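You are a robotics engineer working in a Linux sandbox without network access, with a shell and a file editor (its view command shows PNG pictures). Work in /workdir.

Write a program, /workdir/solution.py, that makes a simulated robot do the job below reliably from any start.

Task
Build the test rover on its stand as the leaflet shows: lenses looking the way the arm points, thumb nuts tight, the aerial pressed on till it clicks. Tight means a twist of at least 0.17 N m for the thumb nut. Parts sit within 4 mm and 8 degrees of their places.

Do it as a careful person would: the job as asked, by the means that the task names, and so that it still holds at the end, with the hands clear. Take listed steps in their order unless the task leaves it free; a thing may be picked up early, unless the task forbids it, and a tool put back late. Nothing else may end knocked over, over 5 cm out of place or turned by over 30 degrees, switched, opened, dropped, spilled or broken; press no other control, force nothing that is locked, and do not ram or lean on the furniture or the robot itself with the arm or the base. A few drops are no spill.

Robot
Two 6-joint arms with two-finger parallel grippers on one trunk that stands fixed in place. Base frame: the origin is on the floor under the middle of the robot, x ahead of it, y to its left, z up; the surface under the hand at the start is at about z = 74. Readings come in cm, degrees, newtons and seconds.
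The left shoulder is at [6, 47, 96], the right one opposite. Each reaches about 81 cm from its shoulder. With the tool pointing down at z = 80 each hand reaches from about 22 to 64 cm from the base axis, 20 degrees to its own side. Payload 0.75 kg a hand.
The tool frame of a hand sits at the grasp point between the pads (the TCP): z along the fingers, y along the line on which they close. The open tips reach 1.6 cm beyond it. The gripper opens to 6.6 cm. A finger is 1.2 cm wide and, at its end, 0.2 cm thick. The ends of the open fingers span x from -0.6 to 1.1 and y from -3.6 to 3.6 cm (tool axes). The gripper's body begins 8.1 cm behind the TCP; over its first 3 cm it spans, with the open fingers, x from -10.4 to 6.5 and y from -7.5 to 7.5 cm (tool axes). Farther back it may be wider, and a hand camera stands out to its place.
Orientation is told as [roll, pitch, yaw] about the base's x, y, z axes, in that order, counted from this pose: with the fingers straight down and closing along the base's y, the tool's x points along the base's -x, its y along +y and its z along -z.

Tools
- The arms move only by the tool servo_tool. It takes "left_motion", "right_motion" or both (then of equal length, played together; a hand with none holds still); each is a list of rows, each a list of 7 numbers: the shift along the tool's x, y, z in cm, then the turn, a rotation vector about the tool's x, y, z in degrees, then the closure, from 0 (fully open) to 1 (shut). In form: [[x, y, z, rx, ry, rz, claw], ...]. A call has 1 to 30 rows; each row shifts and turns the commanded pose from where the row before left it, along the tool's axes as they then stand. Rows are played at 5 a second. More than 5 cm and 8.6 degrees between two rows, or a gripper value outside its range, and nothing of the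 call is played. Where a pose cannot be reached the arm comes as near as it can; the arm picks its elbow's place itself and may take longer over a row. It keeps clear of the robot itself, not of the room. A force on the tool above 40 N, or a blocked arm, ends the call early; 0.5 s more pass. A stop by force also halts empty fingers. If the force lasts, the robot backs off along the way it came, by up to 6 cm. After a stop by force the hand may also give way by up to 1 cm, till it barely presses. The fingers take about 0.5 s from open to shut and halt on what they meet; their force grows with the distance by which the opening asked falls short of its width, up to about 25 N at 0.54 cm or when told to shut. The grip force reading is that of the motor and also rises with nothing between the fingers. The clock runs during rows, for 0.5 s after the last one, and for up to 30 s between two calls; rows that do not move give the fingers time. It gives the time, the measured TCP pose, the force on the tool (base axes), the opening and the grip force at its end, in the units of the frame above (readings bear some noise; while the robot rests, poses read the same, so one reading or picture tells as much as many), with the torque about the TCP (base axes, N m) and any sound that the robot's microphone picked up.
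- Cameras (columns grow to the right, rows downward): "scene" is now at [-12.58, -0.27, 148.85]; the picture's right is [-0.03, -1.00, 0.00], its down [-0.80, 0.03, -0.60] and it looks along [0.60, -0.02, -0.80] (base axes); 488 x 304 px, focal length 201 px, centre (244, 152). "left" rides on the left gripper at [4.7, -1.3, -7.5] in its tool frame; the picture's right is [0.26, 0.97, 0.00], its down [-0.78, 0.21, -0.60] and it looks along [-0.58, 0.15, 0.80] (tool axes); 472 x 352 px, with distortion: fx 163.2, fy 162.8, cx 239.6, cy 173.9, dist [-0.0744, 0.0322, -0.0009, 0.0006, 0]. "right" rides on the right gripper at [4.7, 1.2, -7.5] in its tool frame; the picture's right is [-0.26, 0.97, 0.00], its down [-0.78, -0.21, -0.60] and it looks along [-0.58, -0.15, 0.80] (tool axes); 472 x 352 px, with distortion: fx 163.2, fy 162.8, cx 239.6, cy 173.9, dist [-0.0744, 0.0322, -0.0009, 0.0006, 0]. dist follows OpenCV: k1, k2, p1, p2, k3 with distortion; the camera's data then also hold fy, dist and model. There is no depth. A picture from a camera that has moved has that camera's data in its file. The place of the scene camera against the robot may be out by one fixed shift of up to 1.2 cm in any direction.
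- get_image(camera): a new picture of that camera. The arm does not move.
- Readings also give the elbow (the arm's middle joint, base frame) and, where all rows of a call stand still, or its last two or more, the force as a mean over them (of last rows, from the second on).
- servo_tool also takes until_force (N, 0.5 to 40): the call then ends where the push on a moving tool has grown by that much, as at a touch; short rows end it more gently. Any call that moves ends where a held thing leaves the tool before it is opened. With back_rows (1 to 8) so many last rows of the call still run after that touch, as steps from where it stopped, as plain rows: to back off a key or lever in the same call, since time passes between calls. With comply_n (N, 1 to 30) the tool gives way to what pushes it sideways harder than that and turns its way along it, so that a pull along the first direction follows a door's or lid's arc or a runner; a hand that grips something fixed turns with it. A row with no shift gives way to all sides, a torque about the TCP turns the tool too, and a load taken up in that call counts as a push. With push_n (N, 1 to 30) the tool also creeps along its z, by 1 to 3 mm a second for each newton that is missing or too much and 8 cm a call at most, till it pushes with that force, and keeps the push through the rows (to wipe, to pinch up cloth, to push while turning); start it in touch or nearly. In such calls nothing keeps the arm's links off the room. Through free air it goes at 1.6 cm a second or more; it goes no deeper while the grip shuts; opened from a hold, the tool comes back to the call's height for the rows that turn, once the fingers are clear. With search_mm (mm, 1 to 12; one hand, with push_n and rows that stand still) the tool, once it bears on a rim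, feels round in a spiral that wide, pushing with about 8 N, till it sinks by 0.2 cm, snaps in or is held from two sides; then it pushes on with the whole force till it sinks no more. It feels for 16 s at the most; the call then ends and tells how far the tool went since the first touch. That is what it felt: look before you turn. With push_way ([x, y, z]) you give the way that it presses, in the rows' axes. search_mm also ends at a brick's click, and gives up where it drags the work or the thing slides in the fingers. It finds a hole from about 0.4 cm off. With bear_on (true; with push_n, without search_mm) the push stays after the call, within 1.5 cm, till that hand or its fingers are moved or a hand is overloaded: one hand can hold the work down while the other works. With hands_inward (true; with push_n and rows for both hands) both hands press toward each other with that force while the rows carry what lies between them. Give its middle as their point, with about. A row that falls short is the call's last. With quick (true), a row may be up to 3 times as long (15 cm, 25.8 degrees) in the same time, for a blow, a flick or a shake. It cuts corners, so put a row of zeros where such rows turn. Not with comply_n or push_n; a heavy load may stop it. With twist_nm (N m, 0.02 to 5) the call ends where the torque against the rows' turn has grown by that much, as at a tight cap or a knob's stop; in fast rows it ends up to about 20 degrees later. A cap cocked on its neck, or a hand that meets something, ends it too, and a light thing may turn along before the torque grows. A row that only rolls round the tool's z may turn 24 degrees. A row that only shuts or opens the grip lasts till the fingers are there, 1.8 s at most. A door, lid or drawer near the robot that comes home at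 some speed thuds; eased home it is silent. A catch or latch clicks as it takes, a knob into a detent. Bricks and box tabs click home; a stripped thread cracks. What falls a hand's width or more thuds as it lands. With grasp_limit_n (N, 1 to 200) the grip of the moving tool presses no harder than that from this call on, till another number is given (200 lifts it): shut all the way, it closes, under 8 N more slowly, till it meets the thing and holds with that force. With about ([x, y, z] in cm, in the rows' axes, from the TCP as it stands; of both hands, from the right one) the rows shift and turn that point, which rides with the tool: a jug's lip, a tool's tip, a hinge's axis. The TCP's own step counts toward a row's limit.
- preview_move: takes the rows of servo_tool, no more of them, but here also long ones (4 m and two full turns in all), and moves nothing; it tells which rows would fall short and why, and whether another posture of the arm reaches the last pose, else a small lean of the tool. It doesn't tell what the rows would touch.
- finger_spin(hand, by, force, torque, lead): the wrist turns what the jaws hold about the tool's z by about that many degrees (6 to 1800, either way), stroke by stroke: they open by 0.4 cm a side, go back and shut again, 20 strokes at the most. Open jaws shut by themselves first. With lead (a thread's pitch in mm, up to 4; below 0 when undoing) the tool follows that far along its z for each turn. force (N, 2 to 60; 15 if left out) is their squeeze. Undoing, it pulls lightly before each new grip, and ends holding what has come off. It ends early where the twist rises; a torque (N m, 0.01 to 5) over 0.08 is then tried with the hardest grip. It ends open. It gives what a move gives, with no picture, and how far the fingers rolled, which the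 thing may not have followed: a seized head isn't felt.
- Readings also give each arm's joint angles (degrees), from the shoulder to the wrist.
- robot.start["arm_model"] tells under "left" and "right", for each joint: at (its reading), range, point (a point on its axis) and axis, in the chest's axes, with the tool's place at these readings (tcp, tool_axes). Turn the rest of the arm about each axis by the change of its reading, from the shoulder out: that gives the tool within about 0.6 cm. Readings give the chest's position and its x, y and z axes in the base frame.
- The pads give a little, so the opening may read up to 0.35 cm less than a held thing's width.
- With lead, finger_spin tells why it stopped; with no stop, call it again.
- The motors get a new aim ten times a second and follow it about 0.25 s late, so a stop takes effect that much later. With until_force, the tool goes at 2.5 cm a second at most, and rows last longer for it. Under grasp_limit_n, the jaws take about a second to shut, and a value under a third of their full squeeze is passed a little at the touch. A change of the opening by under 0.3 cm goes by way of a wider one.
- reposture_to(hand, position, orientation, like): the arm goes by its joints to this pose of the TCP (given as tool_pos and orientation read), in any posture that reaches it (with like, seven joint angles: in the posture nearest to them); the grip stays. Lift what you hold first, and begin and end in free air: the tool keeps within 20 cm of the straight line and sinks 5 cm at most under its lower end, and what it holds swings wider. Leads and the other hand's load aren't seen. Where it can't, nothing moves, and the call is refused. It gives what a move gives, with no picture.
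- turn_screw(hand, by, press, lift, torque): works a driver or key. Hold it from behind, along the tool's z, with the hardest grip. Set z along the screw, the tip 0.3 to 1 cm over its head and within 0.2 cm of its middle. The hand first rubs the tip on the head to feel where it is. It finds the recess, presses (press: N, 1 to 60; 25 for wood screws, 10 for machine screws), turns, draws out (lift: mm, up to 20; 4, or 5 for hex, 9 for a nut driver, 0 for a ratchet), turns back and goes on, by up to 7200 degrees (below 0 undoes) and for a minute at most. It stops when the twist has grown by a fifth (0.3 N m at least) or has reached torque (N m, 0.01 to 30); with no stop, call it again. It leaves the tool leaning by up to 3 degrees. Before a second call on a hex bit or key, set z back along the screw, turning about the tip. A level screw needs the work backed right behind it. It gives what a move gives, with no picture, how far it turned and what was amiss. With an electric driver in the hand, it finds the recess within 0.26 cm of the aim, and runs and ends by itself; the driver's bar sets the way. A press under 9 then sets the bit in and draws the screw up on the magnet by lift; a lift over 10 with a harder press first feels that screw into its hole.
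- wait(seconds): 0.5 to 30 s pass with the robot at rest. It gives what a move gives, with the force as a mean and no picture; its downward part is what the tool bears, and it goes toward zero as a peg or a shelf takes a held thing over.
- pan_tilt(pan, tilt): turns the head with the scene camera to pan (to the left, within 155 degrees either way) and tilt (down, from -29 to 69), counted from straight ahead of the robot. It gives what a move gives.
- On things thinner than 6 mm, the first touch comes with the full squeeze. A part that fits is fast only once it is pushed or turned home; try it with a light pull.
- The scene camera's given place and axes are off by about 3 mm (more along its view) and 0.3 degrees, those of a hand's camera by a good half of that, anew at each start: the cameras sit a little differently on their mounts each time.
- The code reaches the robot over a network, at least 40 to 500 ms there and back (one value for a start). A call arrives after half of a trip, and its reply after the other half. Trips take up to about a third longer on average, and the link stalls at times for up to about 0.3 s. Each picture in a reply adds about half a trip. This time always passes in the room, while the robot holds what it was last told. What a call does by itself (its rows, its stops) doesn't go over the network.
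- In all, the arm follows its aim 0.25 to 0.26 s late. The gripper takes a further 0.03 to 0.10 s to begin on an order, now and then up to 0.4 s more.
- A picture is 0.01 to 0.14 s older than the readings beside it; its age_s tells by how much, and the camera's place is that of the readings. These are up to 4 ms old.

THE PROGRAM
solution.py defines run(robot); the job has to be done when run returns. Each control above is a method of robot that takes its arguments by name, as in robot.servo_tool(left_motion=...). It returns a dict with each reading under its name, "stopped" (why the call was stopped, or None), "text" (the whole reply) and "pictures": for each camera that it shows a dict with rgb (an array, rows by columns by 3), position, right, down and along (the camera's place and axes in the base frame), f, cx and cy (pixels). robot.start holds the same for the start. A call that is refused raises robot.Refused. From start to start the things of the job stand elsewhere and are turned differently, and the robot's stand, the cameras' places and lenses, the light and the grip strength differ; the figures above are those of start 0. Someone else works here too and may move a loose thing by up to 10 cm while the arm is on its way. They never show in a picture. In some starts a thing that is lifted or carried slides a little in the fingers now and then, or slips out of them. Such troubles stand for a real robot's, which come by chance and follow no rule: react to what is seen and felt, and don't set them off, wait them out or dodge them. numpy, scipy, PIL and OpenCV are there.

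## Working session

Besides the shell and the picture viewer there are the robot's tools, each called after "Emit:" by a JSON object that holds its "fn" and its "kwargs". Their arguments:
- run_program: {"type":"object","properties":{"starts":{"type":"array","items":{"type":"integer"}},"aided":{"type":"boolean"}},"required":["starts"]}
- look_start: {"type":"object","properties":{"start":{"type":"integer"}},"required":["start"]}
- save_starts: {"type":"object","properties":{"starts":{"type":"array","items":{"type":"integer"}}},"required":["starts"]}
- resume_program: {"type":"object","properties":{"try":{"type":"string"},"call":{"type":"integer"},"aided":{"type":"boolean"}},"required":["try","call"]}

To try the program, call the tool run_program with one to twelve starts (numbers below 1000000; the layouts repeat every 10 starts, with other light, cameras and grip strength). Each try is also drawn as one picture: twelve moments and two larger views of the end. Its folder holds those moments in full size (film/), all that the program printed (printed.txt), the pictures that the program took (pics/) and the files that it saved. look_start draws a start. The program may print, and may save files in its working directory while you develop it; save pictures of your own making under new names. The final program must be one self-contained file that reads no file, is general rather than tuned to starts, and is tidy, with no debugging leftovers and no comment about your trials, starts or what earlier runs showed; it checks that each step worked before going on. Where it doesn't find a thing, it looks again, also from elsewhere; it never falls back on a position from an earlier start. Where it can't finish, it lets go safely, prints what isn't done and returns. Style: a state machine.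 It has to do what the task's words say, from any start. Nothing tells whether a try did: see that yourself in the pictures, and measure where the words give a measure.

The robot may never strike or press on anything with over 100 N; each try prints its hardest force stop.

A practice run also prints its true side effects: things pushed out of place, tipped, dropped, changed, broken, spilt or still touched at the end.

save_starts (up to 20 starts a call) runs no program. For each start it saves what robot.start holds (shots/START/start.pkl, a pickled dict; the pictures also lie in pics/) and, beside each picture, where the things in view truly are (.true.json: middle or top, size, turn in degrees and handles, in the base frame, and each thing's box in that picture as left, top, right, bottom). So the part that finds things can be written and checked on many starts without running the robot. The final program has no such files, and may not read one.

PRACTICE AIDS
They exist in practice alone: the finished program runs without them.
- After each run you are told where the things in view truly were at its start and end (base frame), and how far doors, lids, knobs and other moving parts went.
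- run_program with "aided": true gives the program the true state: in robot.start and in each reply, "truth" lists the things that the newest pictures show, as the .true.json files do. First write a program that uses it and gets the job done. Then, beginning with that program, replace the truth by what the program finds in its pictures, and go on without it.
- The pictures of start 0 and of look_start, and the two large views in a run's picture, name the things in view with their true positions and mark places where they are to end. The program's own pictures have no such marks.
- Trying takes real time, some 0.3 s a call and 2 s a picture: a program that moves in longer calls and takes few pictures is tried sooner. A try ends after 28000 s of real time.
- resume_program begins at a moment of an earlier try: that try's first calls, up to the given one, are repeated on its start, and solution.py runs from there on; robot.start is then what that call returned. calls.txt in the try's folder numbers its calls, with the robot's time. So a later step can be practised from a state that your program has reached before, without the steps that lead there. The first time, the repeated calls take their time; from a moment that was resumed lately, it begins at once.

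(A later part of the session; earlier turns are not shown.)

```bash
cd /workdir; cat src/70_plan.py src/75_move.py src/78_scout.py
```

```text
# ---------------------------------------------------------------- planning

STAND_OFF = 6
OVER_ALL = 15
HERE, SEAT, REST, AIR = range(4)
Station = namedtuple("Station", "role pose cost")
# One hand takes the part with this grip and opening, and brings it to the station.
Stage = namedtuple("Stage", "arm grip width station")


class Trouble(Exception):
    """A step did not work."""


def lift_for(world, part, pose):
    """How far a part has to go up from a pose till it is clear of all else."""
    heights = np.arange(3, 9)
    points = carry(frame(position=np.outer(heights, EZ)) @ pose, part.shape.hull)
    return heights[(clearance(world.obstacles(part), points, 0, 1.5) - 0.1 * heights).argmax()]


def hand_gaps(bodies, tools, widths, enough=1):
    centres = hand_balls(0)[:, :3] + np.multiply.outer(widths, (hand_balls(1) - hand_balls(0))[:, :3])
    return clearance(bodies, carry(tools, centres), hand_balls(0)[:, 3], enough)


def crowding(gaps, least=0.05):
    return np.where(gaps > least, 4 * np.clip(1 - gaps, 0, 1) ** 3, np.inf)


class Planner:
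    """Finds the cheapest way for a part to one of its seats, by way of other grips where need be.

    Between two grips the part stands on the mat or goes from hand to hand. Costs are first
    guessed from reach alone; those along the best way are then worked out, till it stays the best.
    """

    def __init__(self, world, part, seats, shunned):
        self.world, self.part, self.holder = world, part, world.holder(part)
        self.grips, self.widths, self.grip_costs = part.kind.grips
        for grip in shunned:
            unlike = angle_between(self.grips, grip) / 30 + norm(self.grips[:, :3, 3] - grip[:3, 3], axis=1) / 3
            self.grip_costs = self.grip_costs + 4 * np.exp(-unlike ** 2)
        if self.holder:
            self.grips = np.concatenate([self.grips, [self.holder.grip]])
            self.widths, self.grip_costs = np.r_[self.widths, self.holder.width], np.r_[self.grip_costs, np.inf]
        self.stations, self.costs = [], np.zeros((0, 2, len(self.grips)), np.float32)
        self.checked, self.paired = set(), set()
        self.add([Station(HERE, part.pose, 0)] + [Station(SEAT, seat, 0) for seat in seats])

    def add(self, stations):
        self.stations += stations
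        guesses = [[self.guess(arm, station) for arm in self.world.arms] for station in stations]
        self.costs = np.concatenate([self.costs, np.float32(guesses)])

    def guess(self, arm, station):
        tools, costs = station.pose @ self.grips, np.full(len(self.grips), np.inf)
        if station.role == AIR:
            fitting = tools[:, :3, 2] @ unit((self.world.other(arm).root - arm.root)[:3, 3]) > 0.45
            costs[fitting] = 0
        else:
            sight = unit(tools[:, :3, :3] @ arm.mount[:3, 3])[:, 2]
            fitting = (tools[:, 2, 2] < 0.1) & (sight > 0)
            costs[fitting] = (2 * (1 - sight ** 2) + 2 * (1 + tools[:, 2, 2]) + abs(tools[:, 2, 1]))[fitting]
        costs[fitting] += strain(arm.solve(tools[fitting]))
        return costs

    def check(self, index):
        """Works out the costs at a station, with the ways in and out and what stands round it."""
        station, bodies = self.stations[index], self.world.obstacles(self.part)
        lift = 0 if station.role == AIR else lift_for(self.world, self.part, station.pose)
        for arm, costs in zip(self.world.arms, self.costs[index]):
            live = np.flatnonzero(np.isfinite(costs))
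            tools, gaps = station.pose @ self.grips[live], np.ones(len(live))
            least = np.where(np.isfinite(self.grip_costs[live]), 0.05, -0.3)
            joints, openings = arm.solve(tools), np.minimum(self.widths[live] + PLAY, WIDE_OPEN)
            for back, up in ((0, 0), (STAND_OFF, 0), (0, lift), (2, 0), (4, 0), (0, lift / 2)):
                now = np.flatnonzero((gaps > least) & np.isfinite(costs[live]))
                moved = shift(z=up) @ tools[now] @ shift(z=-back)
                gaps[now] = np.minimum(gaps[now], hand_gaps(bodies, moved, openings[now]))
                there = arm.solve(moved)
                swing = abs(there - joints[now]).max(1)
                costs[live[now]] += 0.15 * strain(there) + np.where(swing < 50, 0, np.inf)
            costs[live] += crowding(gaps, least)
        self.checked.add(index)

    @cached_property
    def pairs(self):
        """The costs of two grips at once."""
        points, ways = np.float32(self.grips[:, :3, 3]), np.float32(self.grips[:, :3, 2])
        facing = ways @ ways.T
        return np.where((cdist(points, points) > 2.5) & (facing < 0.3), 1 + facing, np.float32(np.inf))

    def pair(self, giver):
        own = hand_balls(self.widths[giver] + PLAY)
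        for taker in np.flatnonzero(np.isfinite(self.pairs[giver])):
            other = hand_balls(self.widths[taker] + PLAY)
            gaps = cdist(carry(self.grips[giver], own[:, :3]), carry(self.grips[taker], other[:, :3]))
            self.pairs[giver, taker] += crowding((gaps - own[:, 3:] - other[:, 3]).min() / 2.5, 0.3)
        self.paired.add(giver)

    def stopovers(self):
        shape, bodies, stations = self.part.shape, self.world.obstacles(self.part), []
        ring = carry(turn(EZ, range(0, 360, 45)), shape.hull)[..., :2].reshape(-1, 2)
        for y in range(-42, 43, 6) if self.part.kind.stands else ():
            spots = np.array([(x, y + d, 4) for x in np.arange(ring.max() - 21, 0, 2) for d in (-2, 0, 2)])
            room = clearance(bodies[1:], spots[:, None] - np.outer((0, 3), EZ), ring.max(), 5)
            if room.max() > 1.5:
                turns = turn(EZ, np.arange(0, 360 / len(self.part.kind.twins), 45))
                stations += [Station(REST, shift(*spots[room.argmax(), :2]) @ pose, 5) for pose in turns]
        middle = (self.world.arms[0].root + self.world.arms[1].root)[:3, 3] / 2
        for ahead, height, yaw in ((30, 15, 0), (34, 16, 45), (38, 20, 22), (32, 23, 67)):
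            for rotation in Rotation.create_group("O").as_matrix():
                pose = (shift(middle[0] + ahead, middle[1], height) @ turn(EZ, yaw) @ turn(EY, yaw / 2)
                        @ frame(rotation) @ shift(*-shape.middle))
                if clearance(bodies, carry(pose, shape.hull), 0, 3) > 2.5:
                    stations.append(Station(AIR, pose, 6 + height / 10))
        return stations

    def regrip(self, held):
        """From the costs of holding the part, those after a regrip, and where each comes from."""
        arrive, found = self.costs + held, []
        spots = np.unique(np.round(carry(self.grips, 0.7 * EZ) / 3), axis=0, return_inverse=True)[1]
        for index, station in enumerate(self.stations):
            if station.role == REST:
                found.append((index, *np.unravel_index(arrive[index].argmin(), held.shape)))
            for side in (0, 1) if station.role == AIR else ():
                live = np.flatnonzero(np.isfinite(arrive[index, side]))
                live = live[np.argsort(arrive[index, side, live])]
                found += [(index, side, grip) for grip in live[np.sort(np.unique(spots[live], return_index=True)[1])[:4]]]
        after, origins = np.full_like(held, np.inf), np.zeros(held.shape + (3,), int)
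        for index, side, grip in found:
            costs = self.costs[index] + (arrive[index, side, grip] + self.stations[index].cost)
            if self.stations[index].role == AIR:
                costs[side], costs[1 - side] = np.inf, costs[1 - side] + self.pairs[grip]
            better = costs < after
            after[better], origins[better] = costs[better], (index, side, grip)
        return after + np.float32(self.grip_costs), origins

    def cheapest(self, regrips):
        """The cost of the best way with so many regrips, and its stations, arms and grips."""
        while True:
            held, trail = self.costs[0] + np.float32(self.grip_costs), []
            if self.holder:
                held[:], held[self.world.arms.index(self.holder), -1] = np.inf, 0
            for _ in range(regrips):
                held, origins = self.regrip(held)
                trail.append(origins)
            totals = self.costs[1:1 + sum(station.role == SEAT for station in self.stations)] + held
            if np.isinf(totals.min()):
                return np.inf, []
            way = [np.add(np.unravel_index(totals.argmin(), totals.shape), (1, 0, 0))]
            for origins in reversed(trail):
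                way.insert(0, origins[tuple(way[0][1:])])
            stations = {index for index, _, _ in way} - self.checked
            givers = {grip for index, _, grip in way if self.stations[index].role == AIR} - self.paired
            if not stations and not givers:
                return totals.min(), way
            for index in stations:
                self.check(index)
            for giver in givers:
                self.pair(giver)

    def route(self, most=3):
        """The cost and the stages of the best way."""
        best = np.inf, []
        if not self.holder:
            self.check(0)
        for regrips in range(most + 1):
            if regrips == 1:
                self.add(self.stopovers())
            best = min(best, self.cheapest(regrips), key=lambda found: found[0])
            if best[0] < 15 * (regrips + 1):
                break
        return best[0], [Stage(self.world.arms[side], self.grips[grip], self.widths[grip], self.stations[index])
                         for index, side, grip in best[1]]


def free_path(world, arm, goal):
    """Joint angles by way of which an arm gets to the goal without touching anything."""
    bodies, other = world.obstacles(arm.part), world.other(arm)
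    others, sizes = other.balls(other.joints, other.width)

    def shortfall(stops):
        joints = np.vstack([np.linspace(a, b, 3 + int((abs(b - a) / (1.5, 1.5, 2, 4, 4, 8)).sum()))
                            for a, b in zip(stops, stops[1:])])
        centres, radii = arm.balls(joints, arm.width, True)
        gaps = clearance(bodies, centres, radii, 2.5)
        for n in np.flatnonzero(cdist(centres[:, 0], others).min(1) < 35):
            gaps[n] = min(gaps[n], (cdist(centres[n], others) - sizes - radii[:, None]).min())
        gone = np.r_[0, norm(np.diff(centres, axis=0), axis=2).mean(1).cumsum()]
        return (np.minimum(np.minimum(gaps[0] + 0.2 * gone, gaps[-1] + 0.2 * (gone[-1] - gone)), 2.5) - gaps).max()

    start, up = arm.joints, np.array([0, -1, -0.3, 0, 0, 0])
    ways = [[start, goal]] + [[start, start + a * up, goal + b * up, goal] for a, b in sorted(
        itertools.product((3, 7, 12, 20), repeat=2), key=sum)]
    ways += [[start] + [np.clip(end + RANDOM.uniform(0, 15) * up + RANDOM.normal(0, (5, 4, 8, 10, 12, 10)),
                                LOWEST, HIGHEST) for end in (start, goal)] + [goal] for _ in range(60)]
    shortfalls = []
    for way in ways:
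        shortfalls.append(shortfall(way))
        if shortfalls[-1] < 0.3:
            break
    if min(shortfalls) > 1.8:
        raise Trouble("no free path")
    return ways[np.argmin(shortfalls)][1:]


def vantage(world, arm, point, distance, before=()):
    """Joint angles from which the hand's camera has a clear sight of a point, away from places before."""
    directions = unit(EZ + RANDOM.normal(0, (0.4, 0.4, 0), (60, 3)))
    eyes, bodies = point + distance * directions, world.obstacles(arm.part)
    hidden = clearance(bodies, point + directions[:, None] * np.arange(4, distance)[:, None], 0, 1) < 0.5
    costs = 8 * (1 - directions[:, 2]) + 5 * hidden + 4 * np.exp(-cdist(eyes, np.reshape(before, (-1, 3))) / 10).sum(1)
    cameras = np.array([shift(*eye) @ inverse(upright(direction)) for eye, direction in zip(eyes, directions)])
    tools = cameras[:, None] @ turn(EZ, range(0, 360, 20)) @ turn(EX, 158) @ inverse(arm.mount)
    joints = arm.solve(tools)
    costs = (costs[:, None] + strain(joints) + abs(joints - arm.joints).max(-1) / 60 + 3 * tools[..., 0, 1] ** 2
             + np.where(tools[..., 2, 3] > OVER_ALL, 0, np.inf)).ravel()
    for goal in joints.reshape(-1, 6)[np.argsort(costs)[:np.isfinite(costs).sum()]]:
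        if clearance(bodies, *arm.balls(goal, arm.width, True), 3) > 2.5:
            return goal
    return None


# ---------------------------------------------------------------- moving

class Dropped(Trouble):
    """The part has left the fingers."""


def claw_for(width):
    return float(np.clip(0.988 - width / 6.76, 0, 1))


class Mover:
    """The robot's controls, in terms of true poses on the bench."""

    def __init__(self, robot, world):
        self.robot, self.world, self.reply = robot, world, None

    def call(self, control, **arguments):
        self.reply = getattr(self.robot, control)(**arguments)
        for arm in self.world.arms:
            arm.read(self.reply)
        self.world.follow_hands()

    def anchor(self, arm):
        """Gives the arm an aim that is known exactly, which relative rows alone cannot."""
        arm.aim, arm.bias = arm.joints + SAG * loads(arm.joints), np.zeros(6)
        tool = arm.shoulder @ links(arm.aim)[2]
        angles = Rotation.from_matrix(tool[:3, :3] * (-1, 1, -1)).as_euler("xyz", degrees=True)
        self.call("reposture_to", hand=arm.side, position=tool[:3, 3].tolist(), orientation=angles.tolist())

    def send(self, arm, aims, claws=None, **options):
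        """Takes the arm's aim through these joint angles, a row for each."""
        aims, rows = np.vstack([arm.aim, aims]), []
        claws = np.broadcast_to(arm.claw if claws is None else claws, len(aims) - 1)
        poses = links(aims)[2]
        for step, claw in zip(inverse(poses[:-1]) @ poses[1:], claws):
            twist = twist_between(np.eye(4), step, np.zeros(3))
            count = 1 + int(max(norm(twist[3:]) / 4.9, np.degrees(norm(twist[:3])) / 8.5))
            rows += [np.r_[twist[3:] @ rotation_by(twist[:3] * n / count) / count, np.degrees(twist[:3]) / count,
                           claw].tolist() for n in range(count)]
        for first in range(0, len(rows), 30):
            self.call("servo_tool", **{arm.side + "_motion": rows[first:first + 30]}, **options)
            arm.aim, arm.claw = aims[-1], claws[-1]
            if self.reply["stopped"]:
                arm.aim = arm.joints
                if not options:
                    raise Trouble(self.reply["stopped"])
                break

    def trace(self, arm, paths, pace=1.0, free=True):
        """Follows paths of joint angles one after the other, easing into and out of each."""
        joints = [arm.joints[None]]
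        for path in paths:
            poses = links(path)[2]
            lengths = np.r_[0, np.maximum(norm(np.diff(poses[:, :3, 3], axis=0), axis=1) / 4,
                                          angle_between(poses[1:], poses[:-1]) / 8).cumsum()] / pace
            speeds = np.ones(int(lengths[-1]) + 2)
            speeds[[0, -1]] = 0.4
            marks = speeds.cumsum() * lengths[-1] / speeds.sum()
            joints.append(np.transpose([np.interp(marks, lengths, column) for column in path.T]))
        joints = np.vstack(joints)
        changes = joints[1:] - joints[np.maximum(np.arange(len(joints) - 1) - 1, 0)]
        changes[-1] = joints[-1] - paths[-1][len(paths[-1]) // 2]
        self.send(arm, arm.aim_for(joints[1:], changes))
        if free:
            arm.learn_bias(changes[-1])

    def travel(self, arm, joints):
        stops = [arm.joints] + free_path(self.world, arm, joints)
        self.trace(arm, [np.linspace(a, b, 20) for a, b in zip(stops, stops[1:])])

    def slide(self, arm, tool, pace=0.3, free=True):
        """Moves the tool along a straight line."""
        start = arm.tool
        twists = np.outer(np.linspace(0, 1, 10), twist_between(start, tool, start[:3, 3]))
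        path = arm.solve(screw(twists, start[:3, 3]) @ start)
        if abs(np.diff(path, axis=0)).max() > 25:
            raise Trouble("out of reach")
        self.trace(arm, [np.clip(path, LOWEST - 5, HIGHEST + 3)], pace, free)

    def nudge(self, arm, tool, point, within):
        """Corrects a small error, sparing those joints that would have to turn back."""
        weights = 1 / np.r_[np.radians((1.2, 1.2, 1)), within * np.ones(3)]
        gearing = weights[:, None] * arm.sway(1, point)[:, :6]
        slack = np.maximum(np.r_[FRICTION - arm.lean, FRICTION + arm.lean], 0)
        matrix = np.vstack([np.hstack([gearing, -gearing]), np.diag(0.3 + slack * np.tile((12, 3, 3, 2, 2, 0.3), 2))])
        forth, back = nnls(matrix, np.r_[weights * twist_between(arm.tool, tool, point), 0 * slack])[0].reshape(2, 6)
        before = arm.joints
        self.send(arm, [arm.aim_for(before + forth - back, forth - back)])
        arm.learn_bias(np.where((arm.joints - before) * (forth - back) > 0, arm.joints - before, 0))

    def trim(self, arm, tool, point, within, tries=4):
        """Nudges till a point that rides with the tool is near enough to where it should be."""
        for _ in range(tries):
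            if norm(twist_between(tool, arm.tool, point)[3:] / within) < 1:
                break
            self.nudge(arm, tool, point, within)

    def wiggle(self, arm, radius, turns=3):
        """Lets the wrist lead the tool round in a spiral, out and back in."""
        angles = np.arange(1, 6 * turns + 1) * np.pi / 3
        sizes = np.degrees(radius / HAND) * np.sin(angles / turns / 2) ** 2
        swing = np.zeros((len(angles), 6))
        swing[:, 3] = sizes * np.cos(angles) / max(np.sin(np.radians(arm.joints[4])), 0.4)
        swing[:, 4] = sizes * np.sin(angles)
        swing[:, 5] = 2 * sizes * np.sin(1.5 * angles)
        self.send(arm, arm.aim + swing)

    def open(self, arm, width):
        if abs(claw_for(width) - arm.claw) > 0.05:
            self.send(arm, [arm.aim], claw_for(width))

    def park(self, arm):
        if abs(arm.joints - PARKED)[:3].max() > 8:
            self.travel(arm, np.r_[PARKED[:5], arm.joints[5]])

    def look(self, arm):
        picture = self.robot.get_image(camera=arm.side)["pictures"][arm.side]
        return self.world.observe(arm, self.world.view_from(arm, picture))


class Scout:
    """Looks for parts with the hands' cameras, and adds them to the world."""

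    BY_SIZE = CHASSIS, DECK, WING, LEG, BATTERY, COMPUTER, CORER, DISH, MAST, WHIP, HEAD, NUT
    ROUND = (-16, 10), (4, 12), (4, 38), (-6, 26), (-16, 40)

    def __init__(self, mover):
        self.mover, self.world, self.hints = mover, mover.world, []

    def view(self, point, distance, before=()):
        """A list with one view of a point, or an empty one."""
        free = [arm for arm in self.world.arms if not arm.part]
        for arm in sorted(free, key=lambda arm: norm(arm.root[:3, 3] - point) + 0.3 * norm(arm.tool[:3, 3] - point)):
            goal = vantage(self.world, arm, point, distance, [view.centre for view in before])
            if goal is not None:
                self.mover.park(self.world.other(arm))
                self.mover.travel(arm, goal)
                self.mover.open(arm, WIDE_OPEN)
                contour = self.mover.look(arm)
                return [contour.view] if contour else []
        return []

    def admit(self, kind, sighting):
        part = Part(kind, sighting.pose)
        self.world.add(part, 4 * sighting.doubt + spread(0.5, 0.05))
        return part

    def sweep(self):
        """Looks over the whole bench for all that is missing."""
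        views = [view for side in (1, -1) for x, y in self.ROUND
                 for view in self.view(RANDOM.normal((x, side * y, 1), (1, 2, 0)), 31)]
        evidence = [Evidence(view, self.world.obstacles()) for view in views]
        for kind in self.BY_SIZE if views else ():
            while self.world.lacks(kind):
                sighting = sight(kind, evidence)
                if not (sighting and sighting.sure):
                    self.hints += [Part(kind, sighting.pose)] if sighting else []
                    break
                part = self.admit(kind, sighting)
                for each in evidence:
                    each.cover(part)

    def inspect(self, hint):
        """Looks closely, from several sides, for a part that may be near this one. Gives it, or None."""
        views, evidence, sighting = [], [], None
        for distance in (24, 23, 27, 33):
            near = sighting and sighting.sure
            views += self.view(carry(sighting.pose if near else hint.pose, hint.shape.middle), distance, views)
            evidence += [Evidence(view, self.world.obstacles()) for view in views[len(evidence):]]
            if len(views) > 1:
                sighting = sight(hint.kind, evidence, [hint.pose])
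                if sighting and sighting.sure and (near or sighting.backing > 0.75):
                    break
        return self.admit(hint.kind, sighting) if sighting and sighting.sure else None
```

```bash
cd /workdir; cat src/80_build.py dev/harness.py; cat dev/tf.py dev/see.py dev/lg
```

```text
# ---------------------------------------------------------------- the state machine

IN_HAND = spread((2, 3, 3), (0.15, 0.08, 0.15))
NUDGED = spread((0.3, 0.3, 0.7), (0.1, 0.1, 0.02))
FINE = np.array([0.04, 0.04, 0.25])


class Builder:
    """Each state is a method that does one step and gives the next state."""

    def __init__(self, robot):
        self.robot, self.world, self.mover = robot, None, None
        self.job = self.part = self.route = None
        self.shunned, self.failures = [], Counter()

    def run(self, state):
        while state:
            state = state()

    # ---- bookkeeping

    @property
    def fitted(self):
        return sorted((part for part in self.world.parts if part.job), key=lambda part: part.kind is not CHASSIS)

    def seat(self, job):
        base = next((part.pose for part in self.fitted if part.kind is job.onto), np.eye(4))
        return base @ shift(job.x, job.y, job.z) @ turn(EZ, job.yaw)

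    def nearest_seat(self, pose):
        seats = self.seat(self.job) @ self.job.kind.twins
        return seats[angle_between(seats, pose).argmin()]

    def open_jobs(self):
        done = [part.job for part in self.fitted]
        return next(filter(None, ([job for job in step if job not in done] for step in LEAFLET)), [])

    def planner(self, part, job):
        return Planner(self.world, part, self.seat(job) @ job.kind.twins, self.shunned)

    def survey(self):
        picture, fixed = self.robot.start["pictures"]["scene"], World([]).fixed
        for pan in (0, -20, 20, None):
            base = find_bench(picture, fixed)
            if base is not None:
                break
            if pan is None:
                print("Not done: the stand was not found, so nothing is built.")
                return None
            self.robot.pan_tilt(pan=pan, tilt=48)
            picture = self.robot.get_image(camera="scene")["pictures"]["scene"]
        self.world = World([Arm(side, self.robot.start, base) for side in ("left", "right")])
        self.mover = Mover(self.robot, self.world)
        self.scout = Scout(self.mover)
        for arm in self.world.arms:
            self.mover.anchor(arm)
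            self.mover.look(arm)
        self.scout.sweep()
        return self.choose

    # ---- states

    def choose(self):
        jobs, self.shunned = self.open_jobs(), []
        if not jobs:
            return self.finish
        options = [(part, job) for job in jobs for part in self.world.parts if part.kind is job.kind and not part.job]
        self.part, self.job = min(options, key=lambda option: self.planner(*option).route(0)[0])
        return self.plan

    def plan(self):
        _, self.route = self.planner(self.part, self.job).route()
        if not self.route:
            raise Trouble("no way to bring it there")
        if not self.world.holder(self.part):
            return self.pick
        return {SEAT: self.fit, REST: self.set_down, AIR: self.hand_over}[self.route[0].station.role]

    def pick(self):
        arm = self.route[0].arm
        self.mover.park(self.world.other(arm))
        self.take(self.route[0])
        self.mover.slide(arm, shift(z=lift_for(self.world, self.part, self.part.pose)) @ arm.tool)
        self.mover.look(arm)
        return self.plan

    def hand_over(self):
        (giver, _, _, station), stage = self.route[:2]
        self.mover.park(stage.arm)
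        self.mover.travel(giver, giver.solve(station.pose @ giver.grip))
        self.mover.look(giver)
        self.take(stage)
        self.mover.open(giver, giver.width + PLAY + 0.3)
        self.mover.slide(giver, giver.tool @ shift(z=-STAND_OFF))
        self.mover.park(giver)
        self.mover.look(stage.arm)
        return self.plan

    def set_down(self):
        arm, _, _, station = self.route[0]
        self.lower(arm, lambda: station.pose, 0)
        self.release(arm)
        return self.plan

    def fit(self):
        arm, _, _, station = self.route[0]
        self.lower(arm, lambda: self.nearest_seat(station.pose), self.part.kind.depth)
        self.part.job = self.job
        self.release(arm)
        return self.choose

    def finish(self):
        for arm in self.world.arms:
            self.mover.park(arm)

    # ---- handling

    def opening(self, tool, width):
        """The widest opening for which there is room on the way to a grip."""
        widths = np.minimum(width + np.array([PLAY, 1.7, 2.4, 3.4]), WIDE_OPEN)
        tools = tool @ frame(position=np.outer((0, -1.5, -3, -STAND_OFF), EZ))
        gaps = hand_gaps(self.world.obstacles(), tools[:, None], widths, 0.8).min(0)
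        return widths[gaps > gaps.max() - 0.05][-1]

    def take(self, stage):
        arm, part, mover = stage.arm, self.part, self.mover
        giver = self.world.holder(part)
        mover.open(arm, stage.width + 1.5 if giver else self.opening(part.pose @ stage.grip, stage.width))
        mover.travel(arm, arm.solve(part.pose @ stage.grip @ shift(z=-STAND_OFF)))
        mover.look(arm)
        mover.slide(arm, part.pose @ stage.grip @ shift(z=-2.8))
        mover.look(arm)
        tool = part.pose @ stage.grip
        mover.slide(arm, tool, 0.2)
        mover.trim(arm, tool, tool[:3, 3], 0.15)
        mover.send(arm, [arm.aim] * 5, np.r_[np.linspace(arm.claw, claw_for(stage.width - 0.4), 4)[1:], 1, 1])
        if abs(arm.width - stage.width + 0.15) > 0.45:
            raise Trouble("the grip missed")
        if giver:
            giver.part = None
        arm.part, arm.grip = part, inverse(part.pose) @ arm.tool
        off = twist_between(np.eye(4), inverse(stage.grip) @ arm.grip, np.zeros(3))
        arm.grip = stage.grip @ screw(off * (0, 1, 0, 1, 0, 1))
        self.world.restart(part, IN_HAND)

    def lower(self, arm, target, depth):
        """Brings the held part over its target, which may move with each picture, and down into it."""
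        part, mover = self.part, self.mover

        def tool_at(height):
            return shift(z=height) @ target() @ arm.grip

        def height():
            return (part.pose - target())[2, 3]

        mover.travel(arm, arm.solve(tool_at(max(lift_for(self.world, part, target()), depth + 2))))
        for _ in range(3):
            self.world.loosen([part], IN_HAND / 4)
            mover.look(arm)
            mover.slide(arm, tool_at(depth + 1.1))
            mover.look(arm)
            mover.nudge(arm, tool_at(depth + 0.7), target()[:3, 3], FINE)
            mover.trim(arm, tool_at(depth + 0.35), target()[:3, 3], FINE, 6)
            mover.slide(arm, tool_at(depth - 0.7), 0.1, free=False)
            if depth and height() > depth - 0.3:
                mover.wiggle(arm, 0.3)
            mover.slide(arm, tool_at(-0.8), 0.15, free=False)
            if height() > 0.2:
                mover.wiggle(arm, 0.45, 4)
            self.world.loosen([part], IN_HAND / 4)
            self.world.loosen(self.fitted, NUDGED)
            mover.look(arm)
            if height() < 0.25:
                return
            mover.slide(arm, tool_at(depth + 2))
        raise Trouble("it does not go in")

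    def release(self, arm):
        part, mover = self.part, self.mover
        arm.part = None
        self.world.restart(part, spread(2, 0.15))
        self.world.loosen(self.fitted, NUDGED)
        mover.send(arm, [arm.aim_for(arm.joints, 0)])
        mover.open(arm, self.opening(arm.tool, arm.width + 0.2))
        mover.slide(arm, arm.tool @ shift(z=-STAND_OFF))
        mover.look(arm)
# development wrapper: logging, truth-based finding, checkpoints
import sys,os,pickle,time,json,glob,traceback; sys.path.insert(0,'/workdir/dev')
from rover import *
import rover
np.set_printoptions(precision=2,suppress=True,linewidth=220)
K={'rover chassis':CHASSIS,'wheel leg':LEG,'rover battery':BATTERY,'rover computer':COMPUTER,'rover deck':DECK,'solar wing':WING,'camera mast':MAST,'camera head':HEAD,'dish aerial':DISH,'coring arm':CORER}
KINDS={k.name:k for k in list(K.values())+[NUT,WHIP]}
T0=time.time(); G={'n':0,'pic':0,'truth':None,'B':None,'t':0}; LOG=[]
def say(*a): print('[%d %ds %ds]'%(G['n'],G['t'],time.time()-T0),*a,flush=True)
class Spy:
    def __init__(s,r): s.r=r; s.start=r.start; s.Refused=r.Refused
    def __getattr__(s,k):
        def f(**a):
            r=getattr(s.r,k)(**a); G['n']+=1; G['t']=r.get('time',G['t'])
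            if r.get('truth'):
                old=[t for t in G['truth'] or [] if t['name'] not in [x['name'] for x in r['truth']] or (t['name'] in('wheel leg','solar wing') and t not in r['truth'])]; G['truth']=r['truth']+old[:30]
            if k=='get_image': G['last']=r['pictures'][a['camera']]
            if r.get('stopped'): say('STOPPED',r['stopped'])
            odd=[l for l in r['text'].split('\n') if l and not l.startswith(('left_','right_','time','chest','head pan','left joints','right joints','truth','stops so far','stopped in'))]
            if odd and k!='get_image': say('TEXT',odd)
            return r
        return f
def tw(a,b,p): t=twist_between(a,b,p); return np.r_[np.degrees(t[:3]).round(1),t[3:]]
def true_of(part):
    c=[t for t in G['truth'] or [] if K.get(t['name']) is part.kind]
    if not c or G['B'] is None: return ''
    p=carry(G['B'],part.centre); t=min(c,key=lambda t:norm(t['centre']-p))
    return 'est-true %s yaw %.0f/%.0f tilt %.0f/%.0f'%(p-t['centre'],np.degrees(np.arctan2(part.pose[1,0],part.pose[0,0])),t['yaw'],np.degrees(np.arccos(min(1,part.pose[2,2]))),t['tilt'])
def wrap(cls,name):
    def deco(f):
        old=getattr(cls,name); setattr(cls,name,lambda s,*a,**k:f(old,s,*a,**k))
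    return deco
@wrap(Mover,'send')
def _(old,s,arm,aims,*a,**k):
    q0,a0=arm.joints,arm.aim
    try: return old(s,arm,aims,*a,**k)
    finally: LOG.append(dict(n=G['n'],side=arm.side,q0=q0,a0=a0,aims=np.array(aims),q=arm.joints,held=arm.part and arm.part.name,by=sys._getframe(2).f_code.co_name,F=s.reply[arm.side+'_contact_force'],M=s.reply[arm.side+'_moment']))
def force(s,arm): return 'F%s M%s'%(np.round(s.reply[arm.side+'_contact_force']).astype(int),np.array(s.reply[arm.side+'_moment']))
for nm in('slide','nudge'):
    def f(old,s,arm,tool,*a,nm=nm,**k):
        r=old(s,arm,tool,*a,**k); say('   ',nm,arm.side[0],'err',tw(tool,arm.tool,a[0] if nm=='nudge' else tool[:3,3]),force(s,arm),seat_err()); return r
    wrap(Mover,nm)(f)
def seat_err():
    b=G['builder']
    if not b.part or not b.job: return ''
    e=tw(b.nearest_seat(b.part.pose),b.part.pose,b.part.pose[:3,3]); return 'seat%s'%e if norm(e[3:5])<2 else ''
@wrap(Mover,'wiggle')
def _(old,s,arm,*a): old(s,arm,*a); say('    wiggle',a,force(s,arm),seat_err())
@wrap(Mover,'travel')
def _(old,s,arm,q): old(s,arm,q); say('    travel',arm.side,q.round().astype(int),'dq',arm.joints-q)
OBSERVE=World.observe
@wrap(World,'observe')
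def _(old,s,arm,view):
    b=G.get('builder'); part=b and b.part; p0=view.pose; q0=part and part.pose; c=old(s,arm,view); G['pic']+=1
    say('    look',G['pic'],arm.side,'none' if c is None else '%.2f'%c.backing()[0],'cam %.1f %.2f'%(angle_between(p0,view.pose),norm(p0[:3,3]-view.centre)),
        *(['%.2f/%d'%c.backing(part),'moved',tw(q0,part.pose,part.centre),true_of(part)] if part and c and part in c.bodies else []))
    pickle.dump(dict(pic=G['last'],side=arm.side,pose=view.pose,prior=p0,open=np.packbits(view.open),tool=arm.tool,width=arm.width,n=G['n'],truth=G['truth'],B=G['B'],focus=part and part in s.parts and s.parts.index(part),
        parts=[(p.name,p.pose,bool(s.holder(p)),p.job is not None) for p in s.parts]),open('p%03d.pkl'%G['pic'],'wb'))
    return c
@wrap(Planner,'route')
def _(old,s,most=3):
    t=time.time(); c,r=old(s,most)
    if most: say('  route %.1f (%.1fs)'%(c,time.time()-t),[(x.arm.side,float(x.width),'HERE SEAT REST AIR'.split()[x.station.role],'tilt %.0f'%np.degrees(np.arccos(-(x.station.pose@x.grip)[2,2]))) for x in r])
    return c,r
class P(pickle.Pickler):
    def persistent_id(s,o):
        if isinstance(o,Spy): return ('robot',)
        if isinstance(o,Kind): return ('kind',o.name)
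        if isinstance(o,Shape): return ('shape',next((k for k,v in KINDS.items() if v.shape is o),None))
class U(pickle.Unpickler):
    def persistent_load(s,i): return G.get('robot') if i[0]=='robot' else KINDS[i[1]] if i[0]=='kind' else i[1] and KINDS[i[1]].shape
def restore(f):
    b,state,g=U(open(f,'rb')).load(); G.update(g); w=World([]); b.world.fixed,b.world.beyond=w.fixed,w.beyond; G['builder']=b
    for o in b.world.parts+[b]:
        if o.job: o.job=min((j for st in LEAFLET for j in st if j.kind is o.job.kind),key=lambda j:abs(j.x-o.job.x)+abs(j.y-o.job.y))
    return b,getattr(b,state)
def watch(b):
    for nm in 'survey choose find plan pick hand_over set_down fit tighten check recover finish'.split():
        if hasattr(Builder,nm):
            def f(old,s,*a,nm=nm):
                if s.world and not a: P(open('ck_%04d_%s.pkl'%(G['n'],nm),'wb')).dump((s,nm,{k:G[k] for k in('n','pic','B')}))
                say(nm.upper(),s.part and s.part.name,s.job and s.job[2:4],*a)
                if G.get('stop') and G['stop'](s,nm): return None
                r=old(s,*a)
                if nm=='fit' and s.part.job: say('  SEATED?',s.part.name,tw(s.nearest_seat(s.part.pose),s.part.pose,s.part.pose[:3,3]))
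                return r
            wrap(Builder,nm)(f)
@wrap(Scout,'admit')
def _(old,s,kind,g):
    p=old(s,kind,g); say('  admit',kind.name,p.centre.round(1),'%.2f'%g.backing,true_of(p) or 'up %.2f'%p.pose[2,2]); return p
def truth_of(s):
    seen={}
    for c in ['scene','left','right']:
        for t in json.load(open(f'/workdir/shots/{s%10}/pics/000_{c}.true.json'))['things']: seen[(t['name'],tuple(t['centre']))]=t
    return list(seen.values())
def bench_of(s):
    d=[t for t in truth_of(s) if t['name']=='rover deck'][0]['centre']; return shift(d[0]-4.5,d[1]+34,75)
def world_of(s,start):
    Bi=inverse(bench_of(s)); w=World([Arm(h,start,Bi) for h in('left','right')])
    for t in truth_of(s):
        k=K[t['name']]; w.add(Part(k,Bi@shift(*t['centre'])@turn(EZ,t['yaw'])@turn(EY,t['tilt'])@shift(*-k.shape.middle)),RESTING); w.parts[-1].odd=t['tilt']>0
    return w
def main(robot,begin=None,resume=None,stop=None):
    G['robot']=spy=Spy(robot); G['stop']=stop; s=int(os.getcwd().split('start')[-1].split('_')[0]); G['B']=bench_of(s); G['s']=s
    watch(None)
    try:
        if resume: b,state=restore(resume)
        else: G['builder']=b=Builder(spy); state=None
        if begin: state=begin(b) or state
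        b.run(state or b.survey)
    except Exception: print(traceback.format_exc()[-1500:])
    pickle.dump(LOG,open('moves.pkl','wb')); say('END cpu %.0f'%time.process_time()); print(' '*G.get('pad',3000))
def by_truth(b):
    b.world=world_of(G['s'],b.robot.start); b.mover=Mover(b.robot,b.world)
    for a in b.world.arms: b.mover.look(a)
    return b.choose
# finder test: tf.py run starts...
from see import *
import harness as H
ORDER=[(CHASSIS,1),(DECK,1),(WING,2),(LEG,6),(BATTERY,1),(COMPUTER,1),(CORER,1),(DISH,1),(MAST,1),(WHIP,1),(HEAD,1),(NUT,2)]
def test(run,s,ids,show=False,verbose=True):
    views=[pic(run,i)[0] for i in ids]; t=time.time(); H.G['B']=views[0].d['B']; tr={}
    for v in views:
        for x in v.d['truth'] or []: tr[x['name'],tuple(x['centre'])]=x
    H.G['truth']=list(tr.values()) or H.truth_of(s)
    ev=[Evidence(v,W.obstacles()) for v in views]; parts=[]; out=[]
    for kind,n in ORDER:
        for _ in range(n):
            t1=time.time(); DEV.clear(); r=sight(kind,ev)
            if not r or not r.sure: out.append('MISSING %s %s'%(kind.name,np.array(max(DEV,default=0)))); break
            p=Part(kind,r.pose); parts.append(p); [e.cover(p) for e in ev]; d=[x for x in DEV if x[0]==r.backing][0]
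            c=[x for x in H.G['truth'] if H.K.get(x['name']) is kind]; P=carry(H.G['B'],p.centre); tilt=np.degrees(np.arccos(min(1,p.pose[2,2])))
            bad=True
            if c:
                x=min(c,key=lambda x:norm(x['centre']-P)); yaw=np.degrees(np.arctan2(p.pose[1,0],p.pose[0,0])); m=360/len(kind.twins)
                bad=norm(x['centre']-P)>.7 or abs(tilt-x['tilt'])>6 or (tilt<60 and m>40 and abs((yaw-x['yaw']+m/2)%m-m/2)>6)
            if bad and kind is not WHIP or verbose: out.append('%s %s sc %.0f %s n%d %.1fs %s'%(kind.name,p.centre.round(1),r.score,np.array(d),len(DEV),time.time()-t1,H.true_of(p) or 'tilt %.0f'%tilt))
    print('start',s,'%.0fs'%(time.time()-t),*out,sep='\n  ',flush=True)
    pickle.dump([(p.name,p.pose) for p in parts],open(run+'/found.pkl','wb'))
    if show: sheet([lab(overlay(v,W.fixed+parts,S=1.4)[:330].copy(),i) for v,i in zip(views,ids)][-9:],3)
if __name__=='__main__':
    a=[x for x in sys.argv[2:] if x.isdigit()]
    for s in a:
        run='/workdir/runs/%s_start%s'%(sys.argv[1],s); test(run,int(s),range(1,min(13,1+len(glob.glob(run+'/p0*.pkl')))),'show' in sys.argv,'v' in sys.argv)
# see.py run ids... [c=half] [d=0] [S=scale] [n=cols] [N=size] [at=x,y,z] [top=rows]
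from dv import *
KINDS={k.name:k for k in vars(rover).copy().values() if isinstance(k,Kind)}
def rundir(r): return r if '/' in r else sorted(glob.glob('/workdir/runs/*start'+r[1:]) if r[0]=='s' else glob.glob('/workdir/runs/'+r+'*'))[-1]
W=World([])
def pic(run,i):
    d=load('%s/p%03d.pkl'%(run,i)); v=View(d['pic'],d['pose']); v.open=np.unpackbits(d['open']).reshape(v.open.shape); v.d=d
    return v,[Part(KINDS[p[0]],p[1]) for p in d['parts']]
if __name__=='__main__':
    o=dict(a.split('=') for a in sys.argv if '=' in a); a=[a for a in sys.argv[1:] if '=' not in a]; run=rundir(a[0]); ims=[]
    for i in a[1:]:
        if ':' in i: r,i=i.split(':'); run=rundir(r)
        v,parts=pic(run,int(i)); f=v.d['focus']; crop=None
        if 'c' in o: crop=(eval(o['at']) if 'at' in o else carry(parts[f].pose,eval(o['lp'])) if 'lp' in o else parts[f].centre,float(o['c']),int(o.get('N',400)))
        S=float(o.get('S',1.5)) if not crop else min(8,crop[2]/(2*crop[1]*v.focal/abs(v.project(np.array(crop[0],float))[1])))
        im=overlay(v,W.fixed+parts,S=S,crop=crop,dots=o.get('d')!='0')
        if not crop: im=im[:int(S*int(o.get('top',260)))].copy()
        ims.append(lab(im,i))
    sheet(ims,min(len(ims),int(o.get('n',4 if 'c' in o else 2))))
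#!/bin/bash
# lg run from to
d=$(ls -d /workdir/runs/${1%%s*}*start${1##*s} | tail -1)
awk -v a=$2 -v b=$3 '{n=substr($1,2)+0} /^\[/ && n>=a && n<=b' $d/printed.txt | sed -E 's/^\[([0-9]+) [0-9]+s [0-9]+s\]/\1/; s/ +/ /g; s/\[ /[/g; s/ \]/]/g; s/([ [-])0\.([0-9])/\1.\2/g' | cut -c1-${4:-170}
```

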